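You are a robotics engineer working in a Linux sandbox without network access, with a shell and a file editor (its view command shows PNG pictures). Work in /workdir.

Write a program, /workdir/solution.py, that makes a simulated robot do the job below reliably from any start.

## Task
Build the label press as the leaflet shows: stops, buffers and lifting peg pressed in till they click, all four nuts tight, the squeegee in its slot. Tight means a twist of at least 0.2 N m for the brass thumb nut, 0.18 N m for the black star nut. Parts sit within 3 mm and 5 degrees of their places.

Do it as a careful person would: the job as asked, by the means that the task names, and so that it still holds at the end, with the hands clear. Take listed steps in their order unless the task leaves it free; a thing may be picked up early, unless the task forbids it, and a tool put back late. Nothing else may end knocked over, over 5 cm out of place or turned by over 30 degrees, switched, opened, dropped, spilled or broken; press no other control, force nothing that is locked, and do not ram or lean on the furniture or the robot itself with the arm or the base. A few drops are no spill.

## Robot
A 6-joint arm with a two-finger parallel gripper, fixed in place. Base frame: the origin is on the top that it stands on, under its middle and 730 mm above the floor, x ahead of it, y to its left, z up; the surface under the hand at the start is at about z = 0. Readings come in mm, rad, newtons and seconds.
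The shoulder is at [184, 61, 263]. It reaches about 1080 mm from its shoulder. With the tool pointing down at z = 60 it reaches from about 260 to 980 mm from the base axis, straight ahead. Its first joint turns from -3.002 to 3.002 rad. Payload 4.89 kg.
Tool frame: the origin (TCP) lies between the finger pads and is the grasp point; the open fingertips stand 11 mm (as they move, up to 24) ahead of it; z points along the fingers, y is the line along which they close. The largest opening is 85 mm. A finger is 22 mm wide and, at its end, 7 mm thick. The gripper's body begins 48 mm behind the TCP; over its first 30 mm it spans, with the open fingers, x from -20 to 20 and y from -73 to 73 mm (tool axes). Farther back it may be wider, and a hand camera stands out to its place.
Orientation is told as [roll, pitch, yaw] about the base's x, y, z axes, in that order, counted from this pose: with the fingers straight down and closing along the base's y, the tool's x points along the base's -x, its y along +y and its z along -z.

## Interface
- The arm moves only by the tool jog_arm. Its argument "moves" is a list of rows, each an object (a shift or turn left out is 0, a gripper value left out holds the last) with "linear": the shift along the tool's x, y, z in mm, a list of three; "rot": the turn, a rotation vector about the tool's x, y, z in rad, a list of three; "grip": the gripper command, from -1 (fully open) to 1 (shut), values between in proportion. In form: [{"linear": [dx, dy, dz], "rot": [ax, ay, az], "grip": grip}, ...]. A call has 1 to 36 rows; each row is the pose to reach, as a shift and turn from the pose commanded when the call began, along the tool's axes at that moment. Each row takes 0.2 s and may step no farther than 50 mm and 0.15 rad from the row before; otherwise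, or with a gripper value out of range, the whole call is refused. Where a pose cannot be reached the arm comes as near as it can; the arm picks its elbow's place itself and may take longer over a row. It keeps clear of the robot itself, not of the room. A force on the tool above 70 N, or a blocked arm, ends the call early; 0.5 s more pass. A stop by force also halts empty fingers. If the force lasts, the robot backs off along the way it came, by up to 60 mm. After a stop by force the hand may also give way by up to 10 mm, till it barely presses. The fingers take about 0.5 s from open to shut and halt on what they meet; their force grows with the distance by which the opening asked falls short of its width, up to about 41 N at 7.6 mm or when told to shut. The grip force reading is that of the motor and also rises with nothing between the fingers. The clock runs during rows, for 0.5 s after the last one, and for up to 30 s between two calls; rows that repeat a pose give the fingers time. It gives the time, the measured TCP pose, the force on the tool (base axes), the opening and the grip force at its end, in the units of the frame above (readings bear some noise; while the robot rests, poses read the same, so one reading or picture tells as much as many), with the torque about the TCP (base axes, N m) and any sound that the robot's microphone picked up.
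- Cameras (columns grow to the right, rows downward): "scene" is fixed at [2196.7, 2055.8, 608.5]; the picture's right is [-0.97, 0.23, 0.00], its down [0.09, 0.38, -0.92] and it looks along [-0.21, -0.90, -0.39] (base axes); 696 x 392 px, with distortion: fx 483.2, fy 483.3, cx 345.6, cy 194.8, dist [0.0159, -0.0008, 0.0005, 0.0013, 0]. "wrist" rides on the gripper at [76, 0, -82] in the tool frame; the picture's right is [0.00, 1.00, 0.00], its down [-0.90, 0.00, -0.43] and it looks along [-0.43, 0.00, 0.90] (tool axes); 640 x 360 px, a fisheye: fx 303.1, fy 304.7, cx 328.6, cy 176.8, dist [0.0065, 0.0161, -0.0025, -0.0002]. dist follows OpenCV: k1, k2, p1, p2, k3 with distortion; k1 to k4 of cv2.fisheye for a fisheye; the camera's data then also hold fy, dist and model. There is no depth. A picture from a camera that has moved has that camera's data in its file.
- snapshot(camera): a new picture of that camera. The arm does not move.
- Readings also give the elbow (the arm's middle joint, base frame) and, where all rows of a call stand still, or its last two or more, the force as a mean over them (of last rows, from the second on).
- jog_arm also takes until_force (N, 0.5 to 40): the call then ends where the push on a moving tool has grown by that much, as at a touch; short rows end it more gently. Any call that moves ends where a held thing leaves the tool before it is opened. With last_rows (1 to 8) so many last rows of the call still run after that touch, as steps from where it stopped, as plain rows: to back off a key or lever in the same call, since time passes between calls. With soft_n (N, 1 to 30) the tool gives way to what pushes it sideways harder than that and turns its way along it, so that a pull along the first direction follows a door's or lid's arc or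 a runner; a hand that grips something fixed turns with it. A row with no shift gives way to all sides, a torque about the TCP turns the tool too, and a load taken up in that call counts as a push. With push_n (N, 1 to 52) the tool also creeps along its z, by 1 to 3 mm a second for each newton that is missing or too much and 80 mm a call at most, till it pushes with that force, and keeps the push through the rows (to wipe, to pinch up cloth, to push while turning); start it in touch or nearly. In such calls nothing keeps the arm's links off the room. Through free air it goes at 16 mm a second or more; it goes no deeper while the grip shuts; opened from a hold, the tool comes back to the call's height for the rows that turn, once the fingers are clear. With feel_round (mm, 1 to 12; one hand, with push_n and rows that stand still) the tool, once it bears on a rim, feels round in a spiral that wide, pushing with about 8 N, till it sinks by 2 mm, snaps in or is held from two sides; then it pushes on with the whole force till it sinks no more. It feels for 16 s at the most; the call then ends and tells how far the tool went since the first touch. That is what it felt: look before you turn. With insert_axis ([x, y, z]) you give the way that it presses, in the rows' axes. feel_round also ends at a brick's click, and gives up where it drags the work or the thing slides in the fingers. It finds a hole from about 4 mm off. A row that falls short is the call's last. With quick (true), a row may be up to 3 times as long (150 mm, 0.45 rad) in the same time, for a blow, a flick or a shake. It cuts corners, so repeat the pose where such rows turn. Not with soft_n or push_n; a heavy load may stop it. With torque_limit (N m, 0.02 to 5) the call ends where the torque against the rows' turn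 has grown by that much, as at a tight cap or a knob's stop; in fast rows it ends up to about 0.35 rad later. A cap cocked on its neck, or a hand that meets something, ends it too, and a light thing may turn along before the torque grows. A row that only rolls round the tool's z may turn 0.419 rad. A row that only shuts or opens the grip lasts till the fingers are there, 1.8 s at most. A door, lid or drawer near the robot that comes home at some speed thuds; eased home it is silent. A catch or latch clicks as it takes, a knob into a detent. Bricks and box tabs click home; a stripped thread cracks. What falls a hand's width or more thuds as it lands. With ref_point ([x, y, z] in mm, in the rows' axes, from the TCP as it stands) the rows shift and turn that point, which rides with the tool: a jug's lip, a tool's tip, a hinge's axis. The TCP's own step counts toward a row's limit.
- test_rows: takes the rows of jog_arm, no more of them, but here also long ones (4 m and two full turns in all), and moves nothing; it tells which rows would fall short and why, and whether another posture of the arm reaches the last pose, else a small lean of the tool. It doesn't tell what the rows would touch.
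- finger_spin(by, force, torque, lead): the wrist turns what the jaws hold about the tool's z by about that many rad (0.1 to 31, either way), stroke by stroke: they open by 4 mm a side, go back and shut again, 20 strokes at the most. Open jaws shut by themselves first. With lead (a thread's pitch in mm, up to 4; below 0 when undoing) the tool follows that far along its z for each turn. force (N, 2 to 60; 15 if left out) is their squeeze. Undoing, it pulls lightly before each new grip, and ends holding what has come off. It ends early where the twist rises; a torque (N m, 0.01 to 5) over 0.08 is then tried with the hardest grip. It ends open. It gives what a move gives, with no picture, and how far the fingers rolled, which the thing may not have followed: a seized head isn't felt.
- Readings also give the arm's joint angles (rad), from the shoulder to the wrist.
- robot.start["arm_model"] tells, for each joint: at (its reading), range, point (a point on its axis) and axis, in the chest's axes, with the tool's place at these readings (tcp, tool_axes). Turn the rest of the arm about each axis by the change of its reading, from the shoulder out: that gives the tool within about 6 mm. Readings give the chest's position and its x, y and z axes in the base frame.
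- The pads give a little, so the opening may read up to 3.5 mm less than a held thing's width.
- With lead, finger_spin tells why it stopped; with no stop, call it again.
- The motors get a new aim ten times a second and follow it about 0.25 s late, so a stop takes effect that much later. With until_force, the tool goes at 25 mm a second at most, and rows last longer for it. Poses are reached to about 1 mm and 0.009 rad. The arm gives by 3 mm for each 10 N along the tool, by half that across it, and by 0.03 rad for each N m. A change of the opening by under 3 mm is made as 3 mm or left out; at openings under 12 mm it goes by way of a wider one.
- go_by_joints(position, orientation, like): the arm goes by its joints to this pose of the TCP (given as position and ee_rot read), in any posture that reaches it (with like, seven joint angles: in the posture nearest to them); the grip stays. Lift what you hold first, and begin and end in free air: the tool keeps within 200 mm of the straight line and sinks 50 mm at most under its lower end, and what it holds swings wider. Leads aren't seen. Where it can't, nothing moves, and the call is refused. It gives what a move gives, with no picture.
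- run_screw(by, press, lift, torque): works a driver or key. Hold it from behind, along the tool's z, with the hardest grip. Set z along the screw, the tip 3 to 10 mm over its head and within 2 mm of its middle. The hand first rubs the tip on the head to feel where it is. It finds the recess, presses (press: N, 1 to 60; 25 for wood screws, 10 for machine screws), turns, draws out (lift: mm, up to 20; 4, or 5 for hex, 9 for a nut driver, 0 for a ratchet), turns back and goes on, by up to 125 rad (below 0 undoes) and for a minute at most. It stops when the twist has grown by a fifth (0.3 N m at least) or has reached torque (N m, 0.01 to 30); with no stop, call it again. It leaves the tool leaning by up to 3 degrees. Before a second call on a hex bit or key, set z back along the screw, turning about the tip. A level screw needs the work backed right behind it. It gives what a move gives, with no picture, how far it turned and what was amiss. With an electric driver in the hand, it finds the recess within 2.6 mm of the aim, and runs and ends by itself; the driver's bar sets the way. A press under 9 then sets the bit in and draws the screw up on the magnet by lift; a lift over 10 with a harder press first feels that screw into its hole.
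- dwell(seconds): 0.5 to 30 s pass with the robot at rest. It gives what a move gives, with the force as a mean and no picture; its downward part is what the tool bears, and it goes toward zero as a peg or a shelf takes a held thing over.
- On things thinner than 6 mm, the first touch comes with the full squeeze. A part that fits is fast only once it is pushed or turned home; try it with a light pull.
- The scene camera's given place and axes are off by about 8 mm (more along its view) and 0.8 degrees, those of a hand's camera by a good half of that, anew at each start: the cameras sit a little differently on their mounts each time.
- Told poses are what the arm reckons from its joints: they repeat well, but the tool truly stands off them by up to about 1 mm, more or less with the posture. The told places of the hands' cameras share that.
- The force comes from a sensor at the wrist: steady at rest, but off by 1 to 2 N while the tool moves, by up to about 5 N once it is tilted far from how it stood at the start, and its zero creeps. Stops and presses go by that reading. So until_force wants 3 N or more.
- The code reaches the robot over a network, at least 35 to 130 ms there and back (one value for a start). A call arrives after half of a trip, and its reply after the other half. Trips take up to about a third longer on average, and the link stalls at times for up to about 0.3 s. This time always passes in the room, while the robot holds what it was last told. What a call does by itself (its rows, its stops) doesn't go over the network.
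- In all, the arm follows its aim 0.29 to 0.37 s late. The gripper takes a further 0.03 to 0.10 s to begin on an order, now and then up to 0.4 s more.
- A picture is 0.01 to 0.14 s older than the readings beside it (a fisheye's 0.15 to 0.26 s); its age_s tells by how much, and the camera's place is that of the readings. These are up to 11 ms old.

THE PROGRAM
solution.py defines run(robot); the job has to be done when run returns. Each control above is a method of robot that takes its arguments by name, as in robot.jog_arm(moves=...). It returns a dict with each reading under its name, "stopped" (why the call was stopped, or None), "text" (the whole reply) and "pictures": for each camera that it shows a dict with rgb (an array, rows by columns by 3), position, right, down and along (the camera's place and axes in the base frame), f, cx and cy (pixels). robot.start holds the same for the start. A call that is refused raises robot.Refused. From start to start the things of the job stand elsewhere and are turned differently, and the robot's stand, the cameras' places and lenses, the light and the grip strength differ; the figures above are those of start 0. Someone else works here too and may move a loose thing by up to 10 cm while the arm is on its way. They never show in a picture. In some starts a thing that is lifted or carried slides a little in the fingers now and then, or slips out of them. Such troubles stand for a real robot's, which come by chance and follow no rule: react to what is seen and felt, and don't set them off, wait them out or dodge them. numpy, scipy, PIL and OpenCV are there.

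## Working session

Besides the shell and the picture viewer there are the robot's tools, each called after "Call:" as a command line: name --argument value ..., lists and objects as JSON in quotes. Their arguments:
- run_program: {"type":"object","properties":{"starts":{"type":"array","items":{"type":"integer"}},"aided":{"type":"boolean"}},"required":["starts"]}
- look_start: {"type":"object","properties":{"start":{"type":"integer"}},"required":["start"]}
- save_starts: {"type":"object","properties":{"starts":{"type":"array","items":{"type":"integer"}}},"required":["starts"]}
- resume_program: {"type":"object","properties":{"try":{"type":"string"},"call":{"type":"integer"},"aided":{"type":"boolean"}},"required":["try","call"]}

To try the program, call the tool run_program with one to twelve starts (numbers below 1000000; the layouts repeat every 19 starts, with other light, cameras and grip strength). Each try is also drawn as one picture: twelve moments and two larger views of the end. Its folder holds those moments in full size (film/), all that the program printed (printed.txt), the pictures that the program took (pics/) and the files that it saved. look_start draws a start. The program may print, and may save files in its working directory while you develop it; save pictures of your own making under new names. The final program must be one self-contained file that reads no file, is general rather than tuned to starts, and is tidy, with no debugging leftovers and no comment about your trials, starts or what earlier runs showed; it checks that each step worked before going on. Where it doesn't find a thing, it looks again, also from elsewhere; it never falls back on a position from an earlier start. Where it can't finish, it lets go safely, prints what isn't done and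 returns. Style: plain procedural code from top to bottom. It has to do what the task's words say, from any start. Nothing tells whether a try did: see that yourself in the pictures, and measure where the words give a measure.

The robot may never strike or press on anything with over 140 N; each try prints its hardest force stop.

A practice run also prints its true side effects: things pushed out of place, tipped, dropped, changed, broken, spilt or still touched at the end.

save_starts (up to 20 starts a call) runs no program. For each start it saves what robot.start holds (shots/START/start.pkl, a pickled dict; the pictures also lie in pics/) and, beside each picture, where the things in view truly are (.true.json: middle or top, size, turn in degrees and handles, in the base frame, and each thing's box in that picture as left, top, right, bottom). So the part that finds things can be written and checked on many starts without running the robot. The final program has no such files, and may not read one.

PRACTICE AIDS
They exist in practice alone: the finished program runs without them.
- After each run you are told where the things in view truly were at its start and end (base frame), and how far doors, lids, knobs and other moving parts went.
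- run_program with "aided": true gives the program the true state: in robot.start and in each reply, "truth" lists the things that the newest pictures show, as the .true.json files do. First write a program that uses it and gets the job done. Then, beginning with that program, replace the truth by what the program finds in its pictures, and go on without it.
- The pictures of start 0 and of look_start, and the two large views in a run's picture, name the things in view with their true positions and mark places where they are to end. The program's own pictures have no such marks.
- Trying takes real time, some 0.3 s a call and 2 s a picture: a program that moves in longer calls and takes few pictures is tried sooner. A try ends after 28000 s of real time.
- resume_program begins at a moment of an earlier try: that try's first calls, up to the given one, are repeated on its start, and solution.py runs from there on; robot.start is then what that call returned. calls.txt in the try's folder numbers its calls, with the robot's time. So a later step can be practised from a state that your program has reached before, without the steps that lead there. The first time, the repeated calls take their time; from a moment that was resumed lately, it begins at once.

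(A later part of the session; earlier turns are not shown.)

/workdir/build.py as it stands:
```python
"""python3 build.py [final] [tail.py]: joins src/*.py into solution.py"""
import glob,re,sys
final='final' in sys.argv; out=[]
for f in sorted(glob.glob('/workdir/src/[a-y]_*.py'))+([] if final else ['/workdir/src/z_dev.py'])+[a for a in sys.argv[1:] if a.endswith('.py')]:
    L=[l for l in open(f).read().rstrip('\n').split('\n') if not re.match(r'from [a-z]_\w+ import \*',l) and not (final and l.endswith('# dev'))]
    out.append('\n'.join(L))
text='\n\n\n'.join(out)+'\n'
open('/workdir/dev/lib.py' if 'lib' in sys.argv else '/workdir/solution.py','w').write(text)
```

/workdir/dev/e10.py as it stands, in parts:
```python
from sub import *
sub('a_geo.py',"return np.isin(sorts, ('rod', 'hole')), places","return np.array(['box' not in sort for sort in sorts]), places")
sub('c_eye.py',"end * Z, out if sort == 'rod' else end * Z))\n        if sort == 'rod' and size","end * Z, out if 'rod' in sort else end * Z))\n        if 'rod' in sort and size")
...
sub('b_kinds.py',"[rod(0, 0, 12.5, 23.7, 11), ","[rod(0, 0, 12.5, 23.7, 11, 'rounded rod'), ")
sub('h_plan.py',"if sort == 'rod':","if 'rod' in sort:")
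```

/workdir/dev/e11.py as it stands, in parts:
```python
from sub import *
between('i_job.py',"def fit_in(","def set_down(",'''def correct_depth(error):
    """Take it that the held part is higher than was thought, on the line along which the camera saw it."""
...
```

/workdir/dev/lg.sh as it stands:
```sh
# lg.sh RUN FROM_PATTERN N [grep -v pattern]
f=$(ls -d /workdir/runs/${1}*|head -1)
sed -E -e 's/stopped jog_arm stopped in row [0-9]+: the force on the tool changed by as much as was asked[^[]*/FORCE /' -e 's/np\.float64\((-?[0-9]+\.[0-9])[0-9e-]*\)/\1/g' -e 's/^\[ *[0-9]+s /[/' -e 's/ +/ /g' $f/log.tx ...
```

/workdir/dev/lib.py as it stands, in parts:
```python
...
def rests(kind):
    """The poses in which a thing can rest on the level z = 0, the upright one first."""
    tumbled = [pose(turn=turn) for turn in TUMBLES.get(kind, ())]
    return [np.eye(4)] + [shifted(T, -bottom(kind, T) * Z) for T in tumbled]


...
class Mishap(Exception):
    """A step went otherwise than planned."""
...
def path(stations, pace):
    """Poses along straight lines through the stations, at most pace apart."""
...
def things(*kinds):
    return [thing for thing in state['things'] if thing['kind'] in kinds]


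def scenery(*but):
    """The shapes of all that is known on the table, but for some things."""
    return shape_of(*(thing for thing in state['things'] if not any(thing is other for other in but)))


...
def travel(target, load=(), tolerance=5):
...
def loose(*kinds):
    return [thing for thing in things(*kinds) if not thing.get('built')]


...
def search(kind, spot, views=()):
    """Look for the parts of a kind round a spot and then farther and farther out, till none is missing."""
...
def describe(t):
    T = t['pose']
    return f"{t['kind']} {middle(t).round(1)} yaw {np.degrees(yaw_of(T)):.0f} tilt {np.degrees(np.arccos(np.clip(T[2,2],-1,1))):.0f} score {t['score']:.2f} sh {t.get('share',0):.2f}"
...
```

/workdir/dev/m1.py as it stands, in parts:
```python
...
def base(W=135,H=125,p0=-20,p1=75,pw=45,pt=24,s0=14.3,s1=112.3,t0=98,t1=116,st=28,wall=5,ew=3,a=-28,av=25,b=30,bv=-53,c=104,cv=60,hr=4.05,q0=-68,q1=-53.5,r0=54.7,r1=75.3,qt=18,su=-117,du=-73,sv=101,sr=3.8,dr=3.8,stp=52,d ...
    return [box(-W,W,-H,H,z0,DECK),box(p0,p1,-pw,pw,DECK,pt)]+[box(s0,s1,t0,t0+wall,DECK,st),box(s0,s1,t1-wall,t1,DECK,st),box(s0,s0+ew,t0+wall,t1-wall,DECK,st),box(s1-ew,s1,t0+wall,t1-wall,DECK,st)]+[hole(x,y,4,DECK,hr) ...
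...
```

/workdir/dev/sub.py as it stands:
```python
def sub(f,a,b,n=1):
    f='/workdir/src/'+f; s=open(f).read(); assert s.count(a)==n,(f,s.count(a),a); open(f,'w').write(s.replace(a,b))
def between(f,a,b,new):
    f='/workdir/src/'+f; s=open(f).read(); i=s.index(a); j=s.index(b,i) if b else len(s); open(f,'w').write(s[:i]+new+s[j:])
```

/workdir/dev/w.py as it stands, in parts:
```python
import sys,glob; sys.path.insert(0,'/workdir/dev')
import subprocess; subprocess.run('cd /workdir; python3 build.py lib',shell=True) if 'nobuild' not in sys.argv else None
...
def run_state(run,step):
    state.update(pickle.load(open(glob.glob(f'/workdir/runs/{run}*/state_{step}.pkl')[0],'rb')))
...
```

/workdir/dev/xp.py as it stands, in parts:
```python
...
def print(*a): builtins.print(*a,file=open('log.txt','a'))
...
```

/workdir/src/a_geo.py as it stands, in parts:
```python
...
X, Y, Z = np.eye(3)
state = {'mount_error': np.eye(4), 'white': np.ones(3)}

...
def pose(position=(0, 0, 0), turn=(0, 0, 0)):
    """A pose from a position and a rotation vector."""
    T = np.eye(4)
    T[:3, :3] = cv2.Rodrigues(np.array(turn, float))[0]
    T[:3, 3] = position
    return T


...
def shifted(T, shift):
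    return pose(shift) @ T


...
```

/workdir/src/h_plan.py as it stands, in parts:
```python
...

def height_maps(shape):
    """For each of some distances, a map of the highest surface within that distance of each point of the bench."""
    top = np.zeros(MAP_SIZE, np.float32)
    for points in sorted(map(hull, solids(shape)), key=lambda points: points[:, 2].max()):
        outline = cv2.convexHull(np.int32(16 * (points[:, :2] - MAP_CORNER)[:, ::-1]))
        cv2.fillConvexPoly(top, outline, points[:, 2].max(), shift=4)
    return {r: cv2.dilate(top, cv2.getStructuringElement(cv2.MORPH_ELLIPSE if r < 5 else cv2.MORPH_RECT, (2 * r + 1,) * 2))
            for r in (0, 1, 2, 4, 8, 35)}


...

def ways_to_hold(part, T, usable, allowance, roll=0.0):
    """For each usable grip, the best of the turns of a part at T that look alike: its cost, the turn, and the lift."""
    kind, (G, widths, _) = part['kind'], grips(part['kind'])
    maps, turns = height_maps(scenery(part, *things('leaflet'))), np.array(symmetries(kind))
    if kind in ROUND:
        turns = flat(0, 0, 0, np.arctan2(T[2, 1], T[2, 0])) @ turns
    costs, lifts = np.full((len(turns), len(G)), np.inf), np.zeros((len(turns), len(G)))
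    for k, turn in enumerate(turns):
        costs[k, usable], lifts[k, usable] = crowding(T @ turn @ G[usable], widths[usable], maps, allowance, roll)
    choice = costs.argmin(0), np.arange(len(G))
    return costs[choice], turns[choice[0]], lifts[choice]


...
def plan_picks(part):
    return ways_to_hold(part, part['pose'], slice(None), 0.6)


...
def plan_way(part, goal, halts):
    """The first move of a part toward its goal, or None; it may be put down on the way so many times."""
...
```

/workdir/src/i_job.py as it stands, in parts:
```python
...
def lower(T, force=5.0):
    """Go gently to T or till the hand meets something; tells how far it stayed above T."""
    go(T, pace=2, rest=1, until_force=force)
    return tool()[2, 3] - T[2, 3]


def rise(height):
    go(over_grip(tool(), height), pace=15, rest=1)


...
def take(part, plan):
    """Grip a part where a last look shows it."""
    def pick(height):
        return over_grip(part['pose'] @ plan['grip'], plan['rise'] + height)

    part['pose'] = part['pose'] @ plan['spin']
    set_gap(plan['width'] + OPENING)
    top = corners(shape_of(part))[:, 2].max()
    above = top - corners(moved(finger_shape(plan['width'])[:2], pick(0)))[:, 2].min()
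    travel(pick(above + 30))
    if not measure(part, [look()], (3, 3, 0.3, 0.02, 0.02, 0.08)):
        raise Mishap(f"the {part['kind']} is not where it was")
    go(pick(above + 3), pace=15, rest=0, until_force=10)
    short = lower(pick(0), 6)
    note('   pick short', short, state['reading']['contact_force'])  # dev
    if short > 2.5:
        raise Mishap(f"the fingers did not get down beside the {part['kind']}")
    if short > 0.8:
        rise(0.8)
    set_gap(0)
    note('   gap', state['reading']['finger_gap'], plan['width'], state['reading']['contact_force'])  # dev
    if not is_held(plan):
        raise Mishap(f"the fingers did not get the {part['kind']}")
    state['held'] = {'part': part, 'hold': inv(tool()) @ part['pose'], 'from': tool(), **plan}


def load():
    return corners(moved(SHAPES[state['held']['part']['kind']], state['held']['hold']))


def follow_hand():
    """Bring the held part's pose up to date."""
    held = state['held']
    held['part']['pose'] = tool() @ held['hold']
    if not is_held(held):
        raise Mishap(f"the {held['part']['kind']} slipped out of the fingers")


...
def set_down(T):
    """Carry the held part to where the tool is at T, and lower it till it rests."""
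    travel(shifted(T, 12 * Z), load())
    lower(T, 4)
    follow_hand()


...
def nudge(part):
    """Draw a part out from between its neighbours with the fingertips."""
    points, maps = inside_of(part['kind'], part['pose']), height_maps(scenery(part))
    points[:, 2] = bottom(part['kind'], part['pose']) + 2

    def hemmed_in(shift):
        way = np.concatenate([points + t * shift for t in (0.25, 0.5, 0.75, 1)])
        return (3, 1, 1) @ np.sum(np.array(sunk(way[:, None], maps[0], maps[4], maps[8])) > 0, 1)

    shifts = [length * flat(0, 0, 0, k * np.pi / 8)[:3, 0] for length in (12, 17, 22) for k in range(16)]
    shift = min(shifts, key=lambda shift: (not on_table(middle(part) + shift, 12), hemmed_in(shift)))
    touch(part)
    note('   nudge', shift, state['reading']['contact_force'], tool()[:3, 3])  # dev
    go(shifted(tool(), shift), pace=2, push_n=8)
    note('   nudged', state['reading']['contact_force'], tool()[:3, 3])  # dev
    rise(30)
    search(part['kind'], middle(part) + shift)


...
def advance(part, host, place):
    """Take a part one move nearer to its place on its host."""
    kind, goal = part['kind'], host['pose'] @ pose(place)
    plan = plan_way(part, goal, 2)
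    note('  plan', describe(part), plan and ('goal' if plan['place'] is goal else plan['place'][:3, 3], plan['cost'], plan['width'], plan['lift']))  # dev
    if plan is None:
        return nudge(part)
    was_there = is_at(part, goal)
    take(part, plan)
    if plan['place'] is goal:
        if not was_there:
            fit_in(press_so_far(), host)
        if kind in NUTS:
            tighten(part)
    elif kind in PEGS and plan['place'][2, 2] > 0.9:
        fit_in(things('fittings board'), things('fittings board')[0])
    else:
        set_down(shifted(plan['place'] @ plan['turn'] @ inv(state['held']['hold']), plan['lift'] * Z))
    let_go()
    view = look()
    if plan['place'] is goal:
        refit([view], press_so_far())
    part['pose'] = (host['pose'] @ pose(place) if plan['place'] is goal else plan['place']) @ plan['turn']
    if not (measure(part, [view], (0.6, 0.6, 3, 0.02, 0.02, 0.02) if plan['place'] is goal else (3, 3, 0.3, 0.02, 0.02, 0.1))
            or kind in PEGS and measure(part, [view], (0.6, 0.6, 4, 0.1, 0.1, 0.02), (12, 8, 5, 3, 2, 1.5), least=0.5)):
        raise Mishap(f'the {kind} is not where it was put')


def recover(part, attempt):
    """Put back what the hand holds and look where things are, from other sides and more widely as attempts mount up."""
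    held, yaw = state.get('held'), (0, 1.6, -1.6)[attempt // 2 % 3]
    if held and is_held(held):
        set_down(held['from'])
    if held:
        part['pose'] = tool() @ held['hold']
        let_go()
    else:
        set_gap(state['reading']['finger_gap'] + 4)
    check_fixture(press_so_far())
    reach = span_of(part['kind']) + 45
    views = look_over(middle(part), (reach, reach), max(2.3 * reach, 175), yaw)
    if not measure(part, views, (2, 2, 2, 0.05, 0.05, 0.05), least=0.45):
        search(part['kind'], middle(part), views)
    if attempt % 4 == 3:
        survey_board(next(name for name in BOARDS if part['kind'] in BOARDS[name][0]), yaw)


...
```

```bash
cd /workdir; grep -B9 -A7 "MISHAP the hand was stopped" runs/039_start76/log.txt | grep -v refit | cut -c1-250; echo; grep -B8 -A5 "MISHAP there is no free" runs/039_start80/log.txt | grep -v refit| cut -c1-200; echo; bash dev/lg.sh 039_start85 "STEP 17" 40 "refit\|FORCE" | cut -c1-140
```

```text
[1874s c469 p89]    measure screen [-0.39  0.74 -0.22] [5.72 0.34 2.6 ] 0.76 1.0 0.58
[1874s c469 p89] STEP 15 ('strip', 'hinge bar', (31, 0, 26))
[1875s c469 p89]   plan strip [ 631.2 -598.     4. ] yaw 4 tilt 0 score 0.95 sh 0.96 ('goal', np.float64(1.7560298522857953), np.float64(20.0), np.float64(-0.0))
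[1880s c473 p90]    measure strip [-0.08  0.26  0.02] [-1.35  0.32  0.62] 0.97 0.98 0.99
[1882s c475 p90]    pick short 0.41 [0.0, -0.7, 3.1]
[1884s c476 p90]    gap 20.0 20.0 [-0.4, -0.3, 3.3]
[1885s c477 p90]    stopped jog_arm stopped in row 4: the held thing left the tool; the commanded pose is now the measured one [631.2, -602.2, 104.1] [-0.2, -0.6, 0.8]
[1885s c477 p90]   MISHAP the hand was stopped as it rose
[1900s c487 p94]    measure strip [-1.13 -0.14  0.09] [ 4.8  -4.45 20.27] 0.07 0.2 0.14
[1901s c487 p94]    search strip [ 631.34 -598.03] 120.66 ['strip [ 624.7 -599.     4. ] yaw 8 tilt 0 score 0.97 sh 0.99']
[1901s c487 p94]   plan strip [ 624.7 -599.     4. ] yaw 8 tilt 0 score 0.97 sh 0.99 None
[1907s c491 p94]    stopped jog_arm stopped in row 7: the force on the tool changed by as much as was asked; the commanded pose now lies on the row's line, as far along as the tool got [624.3, -599.1, 31.8] [0.0, -0.2, 1.9]
[1907s c491 p94]    nudge [12.  0.  0.] [0.0, -0.2, 1.9] [ 624.3 -599.1   31.8]

[ 519s c162 p41]    measure stop [ 0.43  1.98 -0.01] [-0.43 -2.36 10.77] 0.7 0.75 0.88
[ 521s c164 p41]    pick short -0.22 [0.4, -0.1, -0.6]
[ 523s c165 p41]    gap 14.1 13.7 [0.6, -0.2, -0.3]
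[ 536s c172 p42]    measure stop [ 0.41 -0.41 -0.  ] [-0.86  0.01 50.1 ] 0.6 0.61 0.95
[ 536s c172 p42]   plan stop [ 504.  -646.9   15.8] yaw -89 tilt 90 score 0.69 sh 0.73 ('goal', np.float64(9.287222305649767), np.float64(13.7), np.float64(4.0033392906188965))
[ 540s c177 p43]    measure stop [ 0.72 -0.57 -0.01] [ 0.24  0.02 13.05] 0.59 0.61 0.94
[ 543s c179 p43]    pick short -0.15 [1.6, 0.6, -0.4]
[ 545s c180 p43]    gap 13.4 13.7 [1.8, -0.3, -0.3]
[ 546s c180 p43]   MISHAP there is no free way
[ 567s c195 p47]    measure stop [2.5  1.18 0.99] [-7.28 -0.69 -6.45] 0.88 0.91 0.93
[ 567s c195 p47]   plan stop [ 507.8 -646.6   16.6] yaw -85 tilt 90 score 0.69 sh 0.73 ('goal', np.float64(10.20270837896499), np.float64(13.7), np.float64(3.9643969535827637))
[ 572s c199 p48]    measure stop [-0.28 -0.01 -0.  ] [0.93 0.08 3.46] 0.78 0.8 0.95
[ 575s c201 p48]    pick short 0.18 [1.2, 0.5, 0.2]

[c660 p151] STEP 17 ('star nut', 'hinge bar', (31, 45, 34))
[c660 p151] plan star nut [ 422.8 -112.5 20. ] yaw 0 tilt 0 score 0.78 sh 0.86 ('goal', 0.5, 25.2, -0.0)
[c664 p152] measure star nut [ 0.86 0.33 -0. ] [-0.04 2.24 -0. ] 0.77 0.82 0.88
[c666 p152] pick short 0.33 [-0.6, 0.1, 1.1]
[c667 p152] gap 26.0 25.2 [-0.7, 0.1, 1.9]
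[c670 p153] measure star nut [ 0.13 -0. 0. ] [0.35 0.01 0. ] 0.66 0.74 0.81
[c672 p153] stud felt 1.07 [-0.4, -0.2, 1.2]
[c674 p154] measure star nut [0.14 0.03 0. ] [1.64 1.17 0. ] 0.71 0.81 0.77
[c676 p154] fit_in 0 (0, 0) left 6.24 depth 6.5 [1.4, 0.7, 0.4] [0.1, -0.14, 0.01]
[c677 p155] measure star nut [0.25 0. 0.01] [ 0.67 0.87 -0. ] 0.59 0.75 0.63
[c678 p155] spin -2.2 None
[c679 p155] spin -5.7 None
[c680 p155] stopped finger_spin the twist at the wrist rose to the torque asked for [327.4, -388.5, 80.8] [-0.3, -0.5, 0.6]
[c680 p155] spin -6.1 the twist at the wrist rose to the torque asked for
[c683 p156] measure star nut [ 0.53 -0.15 0.61] [ 4.44 6.97 -0.01] 0.67 0.78 0.75
[c683 p156] STEP 18 ('lifting peg', 'screen', (84, 0, 18))
[c683 p156] plan lifting peg [494.6 -19.6 38.7] yaw -0 tilt 0 score 0.84 sh 0.86 ('goal', 0.4, 22.0, -0.0)
[c687 p157] measure lifting peg [ 0.2 0.22 -0.02] [-0.58 0.56 -0.01] 0.86 0.89 0.93
[c689 p157] pick short -0.3 [-0.2, 0.1, 1.4]
[c690 p157] gap 22.1 22.0 [-0.2, 0.1, 1.4]
[c694 p158] measure lifting peg [ 0.37 0.48 -0.01] [-1.02 -0.51 -0. ] 0.58 0.64 0.8
[c696 p158] fit_in 0 (0, 0) left 8.29 depth -0.7 [-0.4, 0.0, 2.9] [0.06, 0.03, 0.0]
[c697 p158] stopped jog_arm stopped in row 2: it sank and bears again, or is held from two sides; the commanded pose is now the measured one
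[c697 p158] felt [-0.71 2.53 3.79] [-0.1, -0.1, 1.5]
[c697 p158] press [0. 0. 0.] [ 493.7 -431.7 82.3] False
[c698 p158] press [-1.2 1.2 4.8] [ 493.7 -431.7 82.3] False
[c699 p158] press [-2.1 2.2 8.9] [ 493.7 -431.7 82.3] False
[c700 p158] press [-0.3 3.4 12.5] [ 493.6 -431.8 81.8] False
[c701 p158] press [-0.1 1.7 15.2] [ 493.5 -431.6 81.4] False
[c702 p158] press [-0.7 2.7 18.2] [ 493.5 -431.7 80.9] False
[c703 p158] press [ 0.2 -0.8 15.6] [ 493.7 -431.9 77.9] True
[c707 p159] measure lifting peg [ 0.23 0.42 -2.93] [-7.16 3.59 -0.02] 0.82 0.88 0.87
[c707 p159] STEP 19 ('squeegee', 'base', (65, 107, 14.0))
[c707 p159] plan squeegee [ 320.2 -654.7 46.7] yaw 172 tilt 0 score 0.55 sh 0.69 ('goal', 0.4, 16.0, -0.0)
[c710 p160] measure squeegee [0.46 0.61 0.02] [-0.82 2.68 -3.68] 0.69 0.77 0.78
[c712 p160] pick short 0.19 [-0.4, 0.0, 1.0]
[c713 p160] gap 16.0 16.0 [-0.6, -0.1, 1.7]
[c717 p161] measure squeegee [-0.16 0.65 0. ] [-3.06 0.62 3.37] 0.84 0.96 0.76
[c719 p161] fit_in 0 (0, 0) left 13.67 depth -0.7 [-0.4, -0.3, 1.6] [0.04, -0.04, -0.01]
[c721 p162] measure squeegee [-0.08 0.36 0. ] [-0.88 0.13 1.2 ] 0.82 0.95 0.74
```

```bash
cd /workdir; cat > dev/ed.py <<'E'
import sys; sys.path.insert(0,'/workdir/dev')
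from sub import *
sub('a_geo.py',"'white': np.ones(3)}","'white': np.ones(3), 'margin': 0}")
sub('h_plan.py',"""def height_maps(shape):
    \"\"\"For each of some distances, a map of the highest surface within that distance of each point of the bench.\"\"\"
""","""def height_maps(shape, margin=0):
    \"\"\"For each of some distances, a map of the highest surface within that distance and a margin of each point.\"\"\"
""")
sub('h_plan.py',"""    return {r: cv2.dilate(top, cv2.getStructuringElement(cv2.MORPH_ELLIPSE if r < 5 else cv2.MORPH_RECT, (2 * r + 1,) * 2))
            for r in (0, 1, 2, 4, 8, 35)}
""","""    forms = {r: cv2.MORPH_ELLIPSE if r < 5 else cv2.MORPH_RECT for r in (0, 1, 2, 4, 8, 35)}
    return {r: cv2.dilate(top, cv2.getStructuringElement(form, (2 * (r + margin) + 1,) * 2)) for r, form in forms.items()}
""")
sub('h_plan.py',"def ways_to_hold(part, T, usable, allowance, roll=0.0):","def ways_to_hold(part, T, usable, allowance, roll=0.0, margin=0):")
sub('h_plan.py',"height_maps(scenery(part, *things('leaflet'))), np.array","height_maps(scenery(part, *things('leaflet')), margin), np.array")
sub('h_plan.py',"slice(None), 0.6)","slice(None), 0.6, margin=state['margin'])")
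sub('i_job.py',"""    if short > 2.5:
        raise""","""    if short > 2.5:
        state['margin'] += 2
        raise""")
sub('i_job.py',"""    state['held'] = {'part': part,""","""    state['margin'] = 0
    state['held'] = {'part': part,""")
sub('i_job.py',"""    \"\"\"Carry the held part to where the tool is at T, and lower it till it rests.\"\"\"
    travel(shifted(T, 12 * Z), load())
    lower(T, 4)
    follow_hand()
""","""    \"\"\"Carry the held part to where the tool is at T, and lower it till it rests; tells how far it stayed above.\"\"\"
    travel(shifted(T, 22 * Z), load())
    short = lower(T, 4)
    follow_hand()
    return short
""")
sub('i_job.py',"""    else:
        set_down(shifted(plan['place'] @ plan['turn'] @ inv(state['held']['hold']), plan['lift'] * Z))
""","""    elif set_down(shifted(plan['place'] @ plan['turn'] @ inv(state['held']['hold']), plan['lift'] * Z)) > 5:
        state['margin'] += 2
        raise Mishap(f'something is in the way of the {kind}')
""")
sub('i_job.py',"""    rise(30)
    search(""","""    rise(30)
    state['margin'] = 0
    search(""")
sub('i_job.py',"    if attempt % 4 == 3:\n","    if state['margin'] or attempt % 4 == 3:\n")
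E
python3 dev/ed.py; python3 build.py; cd dev; cat > t1.py <<'E'
from w import *
run_state('039_start85',2)
state['reading']={'position':[450,-300,200],'ee_rot':[0,0,0],'finger_gap':20}
part=loose('stop')[0]; base=things('base')[0]; goal=base['pose']@pose((30,-53,14))
for m in (0,2,4):
    state['margin']=m; t=time.time(); p=plan_way(part,goal,2)
    print(m,describe(part),p and ('goal' if p['place'] is goal else p['place'][:3,3],p['cost'],p['width'],(part['pose']@p['spin']@p['grip'])[:3,2]),time.time()-t)
E
python3 t1.py
```

```text
0 stop [ 464.9 -112.8   16.5] yaw 99 tilt 90 score 0.64 sh 0.75 ('goal', np.float64(10.104896546488119), np.float64(13.7), array([-0.14,  0.86, -0.49])) 1.4886243343353271
2 stop [ 464.9 -112.8   16.5] yaw 99 tilt 90 score 0.64 sh 0.75 ('goal', np.float64(11.604896546488119), np.float64(13.7), array([-0.14,  0.86, -0.49])) 0.40297722816467285
4 stop [ 464.9 -112.8   16.5] yaw 99 tilt 90 score 0.64 sh 0.75 (array([ 460.  , -124.  ,   16.39]), np.float64(0.7689509263670082), np.float64(19.7), array([-0.  ,  0.01, -1.  ])) 4.073218822479248
```

```bash
cd /workdir; sed -i "s/state\['margin'\] += 2/state['margin'] += 3/" src/i_job.py; grep -c "+= 3" src/i_job.py; python3 build.py
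```

```text
2
```

Call:
run_program --starts '[84,85,86,87,88,89]'

```text
start 84: the program ran to its end; ended at 1619 s after 569 calls; force stops 1, the hardest at 70 N; side effects: none; picture: runs/040_start84/film.png
truly, at the start (base frame, mm): press base middle [392.0, -439.0, 26.0], turned 90.0 degrees; blue shim middle [362.0, -220.0, 20.0], turned 90.0 degrees; white bearing block middle [289.0, -229.0, 16.0], turned -160.0 degrees; keeper plate middle [362.0, -100.0, 21.0], turned 90.0 degrees; blue shim middle [362.0, -160.0, 20.0], turned 90.0 degrees; white bearing block middle [275.0, -75.0, 16.0], turned 180.0 degrees; keeper plate middle [363.0, -40.0, 21.0], turned 90.0 degrees; hinge bar middle [494.0, -757.0, 31.0], turned 100.0 degrees; label screen middle [293.0, -865.0, 18.0], turned -150.0 degrees; orange clamp strip middle [556.0, -775.0, 21.0], turned 94.0 degrees; small squeegee middle [388.0, -661.0, 38.0], turned 59.0 degrees; red lay stop middle [479.0, -153.0, 16.0], turned 67.0 degrees; red lay stop middle [429.0, -190.0, 16.0], turned 115.0 degrees; red lay stop middle [463.0, -65.0, 16.0], turned 108.0 degrees; black buffer middle [467.0, -209.0, 18.0], turned 120.0 degrees; black buffer middle [507.0, -65.0, 23.0], turned 90.0 degrees
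truly, at the end (base frame, mm): press base middle [392.0, -438.0, 26.0], turned 89.0 degrees; white bearing block middle [298.0, -335.0, 26.0], turned -91.0 degrees; keeper plate middle [299.0, -335.0, 38.0], turned 89.0 degrees; blue shim middle [297.0, -335.0, 17.0], turned 89.0 degrees; white bearing block middle [296.0, -538.0, 26.0], turned 89.0 degrees; keeper plate middle [296.0, -538.0, 38.0], turned 89.0 degrees; hinge bar middle [315.0, -437.0, 41.0], turned 89.0 degrees; label screen middle [412.0, -437.0, 36.0], turned 90.0 degrees; orange clamp strip middle [328.0, -437.0, 49.0], turned 90.0 degrees; small squeegee middle [458.0, -332.0, 43.0], turned 89.0 degrees; brass thumb nut middle [276.0, -335.0, 50.0], turned 5.0 degrees; black star nut middle [328.0, -483.0, 61.0], turned 24.0 degrees; black star nut middle [329.0, -393.0, 61.0], turned -138.0 degrees; yellow lifting peg middle [495.0, -437.0, 52.0], turned 51.0 degrees; press leaflet middle [113.0, -370.0, 138.0], turned 74.0 degrees; fittings board middle [387.0, -130.0, 11.0], turned 90.0 degrees
truly, parts that move: white proof box left lid wing turns from 90 (shut) to 0 (open) degrees: 0 at the start, 0 to 0 on the way, 0 at the end; white proof box left side turns from 90 (shut) to 0 (open) degrees: 0 at the start, 0 to 0 on the way, 0 at the end; white proof box lid flap turns from 90 (shut) to 0 (open) degrees: 0 at the start, 0 to 0 on the way, 0 at the end; white proof box lid turns from 90 (shut) to 0 (open) degrees: 0 at the start, 0 to 0 on the way, 0 at the end; white proof box back wall turns from 90 (shut) to 0 (open) degrees: -0 at the start, -0 to -0 on the way, -0 at the end; white proof box front wall turns from 90 (shut) to 0 (open) degrees: -0 at the start, -0 to -0 on the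 way, -0 at the end
The press is built.

start 85: the program ran to its end; ended at 1764 s after 679 calls; force stops 1, the hardest at 70 N; side effects: none; picture: runs/040_start85/film.png
truly, at the start (base frame, mm): press base middle [392.0, -439.0, 26.0], turned 90.0 degrees; blue shim middle [366.0, -231.0, 20.0], turned 94.0 degrees; white bearing block middle [277.0, -203.0, 16.0], turned -176.0 degrees; keeper plate middle [357.0, -111.0, 21.0], turned 94.0 degrees; blue shim middle [362.0, -171.0, 20.0], turned 94.0 degrees; white bearing block middle [253.0, -125.0, 16.0], turned 99.0 degrees; keeper plate middle [352.0, -52.0, 21.0], turned 94.0 degrees; hinge bar middle [465.0, -784.0, 31.0], turned 81.0 degrees; label screen middle [265.0, -852.0, 18.0], turned -155.0 degrees; orange clamp strip middle [555.0, -743.0, 21.0], turned 98.0 degrees; small squeegee middle [320.0, -656.0, 38.0], turned 81.0 degrees; red lay stop middle [512.0, -240.0, 22.0], turned 94.0 degrees; red lay stop middle [277.0, -269.0, 16.0], turned -134.0 degrees; red lay stop middle [465.0, -109.0, 16.0], turned -165.0 degrees; black buffer middle [502.0, -108.0, 23.0], turned 94.0 degrees; black buffer middle [410.0, -6.0, 18.0], turned 151.0 degrees
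truly, at the end (base frame, mm): press base middle [392.0, -438.0, 26.0], turned 90.0 degrees; white bearing block middle [296.0, -539.0, 26.0], turned 90.0 degrees; keeper plate middle [298.0, -336.0, 38.0], turned 90.0 degrees; blue shim middle [297.0, -337.0, 17.0], turned 90.0 degrees; white bearing block middle [297.0, -336.0, 26.0], turned 90.0 degrees; keeper plate middle [296.0, -539.0, 38.0], turned 90.0 degrees; hinge bar middle [314.0, -437.0, 41.0], turned 90.0 degrees; label screen middle [412.0, -438.0, 36.0], turned 90.0 degrees; orange clamp strip middle [328.0, -438.0, 49.0], turned 90.0 degrees; small squeegee middle [457.0, -332.0, 43.0], turned 89.0 degrees; brass thumb nut middle [275.0, -336.0, 50.0], turned -101.0 degrees; black star nut middle [328.0, -393.0, 61.0], turned 72.0 degrees; black star nut middle [327.0, -483.0, 61.0], turned 146.0 degrees; yellow lifting peg middle [496.0, -438.0, 52.0], turned 61.0 degrees; press leaflet middle [126.0, -362.0, 133.0], turned 86.0 degrees; fittings board middle [385.0, -139.0, 11.0], turned 94.0 degrees
truly, parts that move: white proof box left lid wing turns from 90 (shut) to 0 (open) degrees: 0 at the start, 0 to 0 on the way, 0 at the end
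stop: the fingers did not get down beside the stop
stop: the fingers did not get down beside the stop
star nut: the fingers did not get down beside the star nut
The press is built.

start 86: the program ran to its end; ended at 1770 s after 615 calls; force stops 0; side effects: none; picture: runs/040_start86/film.png
truly, at the start (base frame, mm): press base middle [442.0, -439.0, 26.0], turned 90.0 degrees; blue shim middle [405.0, -215.0, 20.0], turned 91.0 degrees; white bearing block middle [325.0, -253.0, 16.0], turned -160.0 degrees; keeper plate middle [403.0, -95.0, 21.0], turned 91.0 degrees; blue shim middle [404.0, -155.0, 20.0], turned 91.0 degrees; white bearing block middle [313.0, -42.0, 16.0], turned 13.0 degrees; keeper plate middle [402.0, -35.0, 21.0], turned 91.0 degrees; hinge bar middle [428.0, -700.0, 31.0], turned -8.0 degrees; label screen middle [366.0, -865.0, 18.0], turned -78.0 degrees; orange clamp strip middle [591.0, -707.0, 19.0], turned 96.0 degrees; small squeegee middle [362.0, -634.0, 38.0], turned 90.0 degrees; red lay stop middle [494.0, -250.0, 16.0], turned 164.0 degrees; red lay stop middle [349.0, -187.0, 16.0], turned 161.0 degrees; red lay stop middle [520.0, -154.0, 16.0], turned -88.0 degrees; black buffer middle [520.0, -104.0, 18.0], turned 75.0 degrees; black buffer middle [548.0, -57.0, 23.0], turned 91.0 degrees
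truly, at the end (base frame, mm): press base middle [442.0, -438.0, 26.0], turned 89.0 degrees; white bearing block middle [347.0, -336.0, 26.0], turned -91.0 degrees; keeper plate middle [348.0, -335.0, 38.0], turned 89.0 degrees; blue shim middle [347.0, -336.0, 16.0], turned 89.0 degrees; white bearing block middle [345.0, -538.0, 26.0], turned 90.0 degrees; keeper plate middle [345.0, -538.0, 38.0], turned 90.0 degrees; hinge bar middle [364.0, -437.0, 41.0], turned 90.0 degrees; label screen middle [461.0, -437.0, 36.0], turned 90.0 degrees; orange clamp strip middle [377.0, -437.0, 49.0], turned 89.0 degrees; small squeegee middle [507.0, -332.0, 43.0], turned 90.0 degrees; brass thumb nut middle [326.0, -336.0, 49.0], turned 33.0 degrees; black star nut middle [378.0, -392.0, 61.0], turned -120.0 degrees; black star nut middle [377.0, -482.0, 61.0], turned -54.0 degrees; yellow lifting peg middle [545.0, -437.0, 52.0], turned 50.0 degrees; press leaflet middle [143.0, -437.0, 133.0], turned 78.0 degrees; screen board middle [442.0, -739.0, 12.0], turned 90.0 degrees
truly, parts that move: white proof box left lid wing turns from 90 (shut) to 0 (open) degrees: 0 at the start, 0 to 0 on the way, 0 at the end; white proof box left side turns from 90 (shut) to 0 (open) degrees: 0 at the start, 0 to 0 on the way, 0 at the end; white proof box back wall turns from 90 (shut) to 0 (open) degrees: -0 at the start, -0 to -0 on the way, -0 at the end; white proof box lid turns from 90 (shut) to 0 (open) degrees: 0 at the start, 0 to 0 on the way, 0 at the end; white proof box lid flap turns from 90 (shut) to 0 (open) degrees: 0 at the start, 0 to 0 on the way, 0 at the end; white proof box right lid wing turns from 90 (shut) to 0 (open) degrees: 0 at the start, 0 to 0 on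 the way, 0 at the end; white proof box front wall turns from 90 (shut) to 0 (open) degrees: -0 at the start, -0 to -0 on the way, -0 at the end
stop: the stop is not where it was put
The press is built.

start 87: the program ran to its end; ended at 1594 s after 532 calls; force stops 0; side effects: none; picture: runs/040_start87/film.png
truly, at the start (base frame, mm): press base middle [442.0, -339.0, 26.0], turned 90.0 degrees; blue shim middle [417.0, -129.0, 20.0], turned 90.0 degrees; white bearing block middle [338.0, -83.0, 16.0], turned -139.0 degrees; keeper plate middle [417.0, -9.0, 21.0], turned 90.0 degrees; blue shim middle [417.0, -69.0, 20.0], turned 90.0 degrees; white bearing block middle [333.0, 61.0, 16.0], turned 0.0 degrees; keeper plate middle [417.0, 51.0, 21.0], turned 90.0 degrees; hinge bar middle [525.0, -646.0, 31.0], turned 86.0 degrees; label screen middle [359.0, -731.0, 18.0], turned -88.0 degrees; orange clamp strip middle [623.0, -624.0, 16.0], turned -80.0 degrees; small squeegee middle [335.0, -557.0, 38.0], turned 102.0 degrees; red lay stop middle [562.0, -149.0, 22.0], turned 90.0 degrees; red lay stop middle [562.0, -105.0, 22.0], turned 90.0 degrees; red lay stop middle [562.0, -61.0, 22.0], turned 90.0 degrees; black buffer middle [562.0, -17.0, 23.0], turned 90.0 degrees; black buffer middle [562.0, 27.0, 23.0], turned 90.0 degrees
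truly, at the end (base frame, mm): press base middle [441.0, -338.0, 26.0], turned 89.0 degrees; white bearing block middle [345.0, -438.0, 26.0], turned -91.0 degrees; keeper plate middle [348.0, -235.0, 38.0], turned 89.0 degrees; white bearing block middle [348.0, -236.0, 26.0], turned -91.0 degrees; keeper plate middle [345.0, -437.0, 38.0], turned 89.0 degrees; hinge bar middle [364.0, -337.0, 41.0], turned 89.0 degrees; label screen middle [460.0, -338.0, 36.0], turned 89.0 degrees; orange clamp strip middle [377.0, -337.0, 49.0], turned -92.0 degrees; small squeegee middle [507.0, -232.0, 43.0], turned 89.0 degrees; brass thumb nut middle [325.0, -236.0, 50.0], turned -68.0 degrees; black star nut middle [377.0, -383.0, 61.0], turned 33.0 degrees; black star nut middle [378.0, -293.0, 61.0], turned -88.0 degrees; yellow lifting peg middle [545.0, -340.0, 52.0], turned 59.0 degrees; press leaflet middle [125.0, -356.0, 133.0], turned 85.0 degrees; fittings board middle [442.0, -39.0, 11.0], turned 90.0 degrees; screen board middle [443.0, -641.0, 12.0], turned 86.0 degrees
truly, parts that move: white proof box left side turns from 90 (shut) to 0 (open) degrees: 0 at the start, 0 to 0 on the way, 0 at the end; white proof box left lid wing turns from 90 (shut) to 0 (open) degrees: 0 at the start, 0 to 0 on the way, 0 at the end; white proof box lid flap turns from 90 (shut) to 0 (open) degrees: 0 at the start, 0 to 0 on the way, 0 at the end
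The press is built.

start 88: the program ran to its end; ended at 1773 s after 671 calls; force stops 0; side effects: none; picture: runs/040_start88/film.png
truly, at the start (base frame, mm): press base middle [442.0, -439.0, 26.0], turned 90.0 degrees; blue shim middle [417.0, -229.0, 20.0], turned 90.0 degrees; white bearing block middle [320.0, -155.0, 16.0], turned -73.0 degrees; keeper plate middle [417.0, -109.0, 21.0], turned 90.0 degrees; blue shim middle [417.0, -169.0, 20.0], turned 90.0 degrees; white bearing block middle [329.0, -12.0, 16.0], turned -107.0 degrees; keeper plate middle [417.0, -49.0, 21.0], turned 90.0 degrees; hinge bar middle [548.0, -786.0, 31.0], turned 97.0 degrees; label screen middle [375.0, -816.0, 18.0], turned 97.0 degrees; orange clamp strip middle [624.0, -756.0, 4.0], turned -80.0 degrees; small squeegee middle [392.0, -653.0, 38.0], turned -91.0 degrees; red lay stop middle [526.0, -166.0, 16.0], turned -152.0 degrees; red lay stop middle [562.0, -205.0, 22.0], turned 90.0 degrees; red lay stop middle [428.0, -269.0, 16.0], turned -33.0 degrees; black buffer middle [483.0, -176.0, 18.0], turned -149.0 degrees; black buffer middle [538.0, -70.0, 18.0], turned -16.0 degrees
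truly, at the end (base frame, mm): press base middle [442.0, -438.0, 26.0], turned 89.0 degrees; blue shim middle [346.0, -538.0, 17.0], turned 89.0 degrees; white bearing block middle [346.0, -538.0, 26.0], turned -91.0 degrees; keeper plate middle [348.0, -336.0, 38.0], turned 89.0 degrees; white bearing block middle [348.0, -335.0, 26.0], turned -90.0 degrees; keeper plate middle [345.0, -538.0, 38.0], turned 89.0 degrees; hinge bar middle [365.0, -436.0, 41.0], turned 90.0 degrees; label screen middle [462.0, -437.0, 36.0], turned 89.0 degrees; orange clamp strip middle [377.0, -437.0, 49.0], turned -90.0 degrees; small squeegee middle [508.0, -332.0, 43.0], turned -91.0 degrees; brass thumb nut middle [324.0, -537.0, 50.0], turned 25.0 degrees; brass thumb nut middle [326.0, -335.0, 50.0], turned 96.0 degrees; black star nut middle [378.0, -481.0, 61.0], turned 128.0 degrees; black star nut middle [379.0, -391.0, 61.0], turned 47.0 degrees; yellow lifting peg middle [546.0, -438.0, 52.0], turned 167.0 degrees; fittings board middle [442.0, -139.0, 11.0], turned 90.0 degrees
truly, parts that move: white proof box left lid wing turns from 90 (shut) to 0 (open) degrees: 0 at the start, 0 to 0 on the way, 0 at the end; white proof box left side turns from 90 (shut) to 0 (open) degrees: 0 at the start, 0 to 0 on the way, 0 at the end
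The press is built.

start 89: the program ran to its end; ended at 3271 s after 1549 calls; force stops 0; side effects: none; picture: runs/040_start89/film.png
truly, at the start (base frame, mm): press base middle [442.0, -439.0, 26.0], turned 90.0 degrees; blue shim middle [411.0, -227.0, 20.0], turned 89.0 degrees; white bearing block middle [325.0, -190.0, 16.0], turned 179.0 degrees; keeper plate middle [414.0, -107.0, 21.0], turned 89.0 degrees; blue shim middle [413.0, -167.0, 20.0], turned 89.0 degrees; white bearing block middle [328.0, -80.0, 16.0], turned 179.0 degrees; keeper plate middle [415.0, -47.0, 21.0], turned 89.0 degrees; hinge bar middle [522.0, -762.0, 31.0], turned 91.0 degrees; label screen middle [350.0, -839.0, 18.0], turned -57.0 degrees; orange clamp strip middle [589.0, -761.0, 21.0], turned 91.0 degrees; small squeegee middle [381.0, -685.0, 38.0], turned 96.0 degrees; red lay stop middle [526.0, -265.0, 16.0], turned 95.0 degrees; red lay stop middle [557.0, -206.0, 22.0], turned 89.0 degrees; red lay stop middle [475.0, -195.0, 16.0], turned 110.0 degrees; black buffer middle [559.0, -118.0, 23.0], turned 89.0 degrees; black buffer middle [357.0, -12.0, 18.0], turned 103.0 degrees
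truly, at the end (base frame, mm): press base middle [442.0, -438.0, 26.0], turned 89.0 degrees; blue shim middle [348.0, -336.0, 17.0], turned 89.0 degrees; white bearing block middle [346.0, -538.0, 26.0], turned 90.0 degrees; keeper plate middle [345.0, -539.0, 38.0], turned 89.0 degrees; white bearing block middle [347.0, -336.0, 26.0], turned 90.0 degrees; keeper plate middle [347.0, -336.0, 38.0], turned 90.0 degrees; hinge bar middle [364.0, -438.0, 41.0], turned 90.0 degrees; label screen middle [461.0, -438.0, 36.0], turned 90.0 degrees; orange clamp strip middle [378.0, -437.0, 49.0], turned -90.0 degrees; small squeegee middle [508.0, -331.0, 43.0], turned 89.0 degrees; brass thumb nut middle [326.0, -336.0, 50.0], turned -98.0 degrees; black star nut middle [378.0, -393.0, 61.0], turned -167.0 degrees; black star nut middle [377.0, -483.0, 61.0], turned 53.0 degrees; yellow lifting peg middle [545.0, -437.0, 52.0], turned 66.0 degrees; press leaflet middle [120.0, -377.0, 133.0], turned 80.0 degrees; fittings board middle [427.0, -135.0, 11.0], turned 88.0 degrees
truly, parts that move: white proof box left lid wing turns from 90 (shut) to 0 (open) degrees: 0 at the start, 0 to 0 on the way, 0 at the end; white proof box lid flap turns from 90 (shut) to 0 (open) degrees: 0 at the start, 0 to 0 on the way, 0 at the end; white proof box left side turns from 90 (shut) to 0 (open) degrees: 0 at the start, 0 to 0 on the way, 0 at the end; white proof box lid turns from 90 (shut) to 0 (open) degrees: 0 at the start, 0 to 0 on the way, 0 at the end
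stop: the stop is not where it was
stop: the stop is not where it was
stop: the stop is not where it was
stop: the stop is not where it was
stop: the stop is not where it was
stop: the stop is not where it was
stop: the stop is not where it was
stop: the stop is not where it was
stop: the stop has shifted in the fingers
stop: the fingers did not get the stop
stop: the fingertips cannot get at the stop
stop: the stop is not where it was
stop: the stop has shifted in the fingers
stop: the fittings board is not where it was
stop: the stop is not where it was
stop: the stop is not where it was
stop: the stop is not where it was
stop: the stop is not where it was
stop: the stop slipped out of the fingers
stop: the base is not where it was
buffer: the buffer is not where it was
buffer: the buffer is not where it was
shim: the shim has shifted in the fingers
block: the block is not where it was
block: the block is not where it was
block: the base is not where it was
block: the base is not where it was
block: the hand was stopped on its way
block: the block is not where it was
block: the block is not where it was
keeper: the keeper is not where it was
keeper: the keeper has shifted in the fingers
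keeper: the keeper is not where it was
keeper: the keeper is not where it was
thumb nut: the thumb nut has shifted in the fingers
screen: the screen is not where it was
strip: the strip is not where it was
strip: the fingers did not get the strip
strip: the strip is not where it was
strip: the strip is not where it was
strip: the strip is not where it was
strip: the strip is not where it was
strip: the strip is not where it was
star nut: the star nut is not where it was
star nut: the star nut has shifted in the fingers
lifting peg: the lifting peg is not where it was
squeegee: the squeegee has shifted in the fingers
The press is built.
```

```bash
cd /workdir; bash dev/lg.sh 040_start89 "base" 75 "FORCE\|press " | cut -c1-150
```

```text
[c23 p11] base [ 440.33 -441.16 -0. ] 0.0 0.57 [-0.39 6.11 -8.85] [-5.35 7.85 -4.72]
[c35 p17] board fittings board [ 436.5 -139.5 4.5] yaw -1 tilt 0 score 0.71 sh 0.00
[c53 p26] board screen board [ 440.5 -766. 4.5] yaw 1 tilt 0 score 0.51 sh 0.00
[c53 p26] base [ 440.3 -441.2 8. ] yaw 0 tilt 0 score 0.45 sh 0.00
[c53 p26] leaflet [ 211. -395.8 135.2] yaw -10 tilt 0 score 0.81 sh 0.00
[c53 p26] fittings board [ 436.5 -139.5 4.5] yaw -1 tilt 0 score 0.71 sh 0.00
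[c53 p26] shim [ 409.5 -228.7 19.5] yaw -1 tilt 0 score 0.90 sh 0.92
[c53 p26] shim [ 410.9 -168.9 19.5] yaw -1 tilt 0 score 0.83 sh 0.86
[c53 p26] stop [ 555. -208.3 26.5] yaw -0 tilt 0 score 0.91 sh 0.97
[c53 p26] stop [ 472.1 -192.7 15.8] yaw -69 tilt 90 score 0.70 sh 0.75
[c53 p26] stop [ 523.8 -262.2 15.9] yaw -90 tilt 90 score 0.68 sh 0.71
[c53 p26] thumb nut [ 508.1 -157.3 20. ] yaw -0 tilt 0 score 0.78 sh 0.90
[c53 p26] lifting peg [559.2 -32.6 38.7] yaw -0 tilt 0 score 0.78 sh 0.81
[c53 p26] thumb nut [ 492.3 -231. 20. ] yaw -0 tilt 0 score 0.77 sh 0.87
[c53 p26] buffer [ 557. -120.5 27.5] yaw -0 tilt 0 score 0.89 sh 0.99
[c53 p26] star nut [486.1 -72.9 20. ] yaw -0 tilt 0 score 0.77 sh 0.82
[c53 p26] star nut [490.2 -23.9 20. ] yaw -0 tilt 0 score 0.76 sh 0.85
[c53 p26] buffer [354.4 -9.8 18. ] yaw 95 tilt 90 score 0.63 sh 0.75
[c53 p26] block [ 323.4 -191.7 16.4] yaw 89 tilt 0 score 0.88 sh 1.00
[c53 p26] block [326. -81.9 16.4] yaw 89 tilt 0 score 0.79 sh 0.94
[c53 p26] keeper [413.7 -49. 21. ] yaw -1 tilt 0 score 0.78 sh 0.94
[c53 p26] keeper [ 412.2 -109. 21. ] yaw -1 tilt 0 score 0.75 sh 0.88
[c53 p26] screen board [ 440.5 -766. 4.5] yaw 1 tilt 0 score 0.51 sh 0.00
[c53 p26] screen [ 350.9 -842.2 9.5] yaw -147 tilt 0 score 0.40 sh 0.55
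[c53 p26] strip [ 590.6 -763.2 21. ] yaw 1 tilt 0 score 0.49 sh 0.66
[c53 p26] hinge bar [ 505.7 -765.4 18.9] yaw 1 tilt 0 score 0.45 sh 0.64
[c53 p26] squeegee [ 380.6 -687. 46.7] yaw 5 tilt 0 score 0.44 sh 0.58
[c53 p26] STEP 0 ('stop', 'base', (-28, -25, 14.0))
[c53 p26] plan stop [ 555. -208.3 26.5] yaw -0 tilt 0 score 0.91 sh 0.97 ('goal', 3.1, 13.7, -0.0)
[c57 p27] measure stop [-1.5 2.13 -0.02] [-1.11 -0.93 -0. ] 0.79 0.95 0.69
[c59 p27] pick short 0.7 [-0.3, -0.2, 0.6]
[c60 p27] gap 13.6 13.7 [-0.2, -0.2, 0.6]
[c64 p28] refit base 1 [-0.16 0.55 -0.52] [ 0.2 -0.92 -1.16] 0.78
[c64 p28] slid [ 2.14 -2.17 -2.89] 0.42 0.73
[c64 p28] measure stop [ 0.03 -0.25 -0. ] [-0.1 -0.63 -0. ] 0.61 0.84 0.52
[c66 p28] fit_in 0 (0, 0) left 6.22 depth -0.7 [0.0, -0.1, 1.4] [0.0, -0.02, -0.03]
[c67 p28] stopped jog_arm stopped in row 2: it sank and bears again, or is held from two sides; the commanded pose is now the measured one [402.6, -46
[c67 p28] felt [ 1.83 -0.96 -1.88] [0.2, 0.6, 1.6]
[c70 p29] refit base 1 [ 0.11 -0.07 -0.09] [0.31 0.05 0.02] 0.77
[c70 p29] measure stop [ 0.03 -0.19 1.26] [3.23 0.53 0.01] 0.82 0.87 0.88
[c83 p29] STEP 1 ('stop', 'base', (-28, 25, 14.0))
[c83 p29] plan stop [ 472.1 -192.7 15.8] yaw -69 tilt 90 score 0.70 sh 0.75 (array([ 480. , -188. , 15.85]), 0.6, 19.7, -0.0)
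[c88 p30] measure stop [-0.06 0.12 0. ] [ -0.33 -0.12 -10.44] 0.0 0.1 0
[c88 p30] MISHAP the stop is not where it was
[c94 p32] refit base 2 [ 0.15 -0.46 0.4 ] [-0.75 -0.25 0.94] 0.82
[c98 p34] measure stop [ 0.1 -0.62 0.23] [-15.76 -5.67 0.13] 0.75 0.8 0.88
[c98 p34] plan stop [ 472.2 -193.3 16. ] yaw 20 tilt 91 score 0.70 sh 0.75 (array([ 480. , -188. , 15.85]), 0.6, 13.7, -0.0)
[c102 p35] measure stop [ 1.27 -1.67 0.01] [ 0.25 0.09 -13.74] 0.18 0.27 0.43
[c102 p35] MISHAP the stop is not where it was
[c108 p37] refit base 2 [-0.17 0.27 -0.16] [-0.06 0.48 0.75] 0.82
[c112 p39] measure stop [-0.25 -0.88 0.21] [-4.42 -1.44 4.24] 0.13 0.31 0.18
[c112 p39] search stop [ 472.16 -193.34] 51.85 ['stop [ 476.6 -192.5 15.8] yaw 111 tilt 90 score 0.71 sh 0.75']
[c112 p39] plan stop [ 476.6 -192.5 15.8] yaw 111 tilt 90 score 0.71 sh 0.75 (array([ 480. , -188. , 15.85]), 0.6, 13.7, -0.0)
[c116 p40] measure stop [-0.6 -0.83 0. ] [-0.84 -0.3 -8.27] 0.11 0.26 0.19
[c116 p40] MISHAP the stop is not where it was
[c122 p42] refit base 2 [ 0.19 -0.12 -0.13] [-0.47 -0.22 -0.14] 0.85
[c126 p44] measure stop [-0.05 -0.12 -0.29] [ -2.99 -1.18 -13.48] 0.7 0.74 0.9
[c138 p50] board fittings board [ 440.4 -139.6 4.5] yaw -2 tilt 0 score 0.89 sh 0.00
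[c138 p50] plan stop [ 476.4 -192.8 15.9] yaw -68 tilt 90 score 0.69 sh 0.74 (array([ 480. , -192. , 15.85]), 0.3, 13.7, -0.0)
[c142 p51] measure stop [ 0.12 -0.2 0. ] [ 0.52 0.21 11.3 ] 0.07 0.18 0.13
[c142 p51] MISHAP the stop is not where it was
[c148 p53] refit base 2 [ 0.15 -0.16 -0.05] [-0.02 0.33 -0.05] 0.83
[c152 p55] measure stop [ 0.23 -0.21 0.6 ] [-0.32 -0.13 1.94] 0.07 0.15 0.21
[c152 p55] search stop [ 476.43 -192.8 ] 51.85 ['stop [ 475.2 -187.6 15.9] yaw -69 tilt 90 score 0.54 sh 0.67']
[c152 p55] plan stop [ 528. -262.1 15.9] yaw 91 tilt 90 score 0.63 sh 0.65 (array([ 480. , -128. , 15.85]), 0.7, 19.7, -0.0)
[c156 p56] measure stop [-0.22 -0.99 0. ] [ 0.83 0.05 -13.53] 0.19 0.37 0.26
[c156 p56] MISHAP the stop is not where it was
[c162 p58] refit base 2 [-0.23 0.11 0.09] [-0.12 0.12 -0.1 ] 0.83
[c166 p60] measure stop [-1.24 0.01 -0.22] [ 5.8 0.39 -9.61] 0.09 0.21 0.2
[c166 p60] search stop [ 528.01 -262.14] 51.85 ['stop [ 523.3 -258.1 15.8] yaw -91 tilt 90 score 0.37 sh 0.49']
[c166 p60] plan stop [ 475.2 -187.6 15.9] yaw -69 tilt 90 score 0.54 sh 0.67 (array([ 480. , -192. , 15.85]), 0.3, 13.7, -0.0)
[c170 p61] measure stop [-1.18 -0.56 0. ] [-0.79 -0.26 -8.87] 0.11 0.2 0.3
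[c170 p61] MISHAP the stop is not where it was
[c176 p63] refit base 2 [0.06 0.31 0.43] [-0.52 -0.11 0.09] 0.82
[c180 p65] measure stop [ 1.11 -2.99 0.94] [19.87 6.94 12.88] 0.1 0.19 0.26
```

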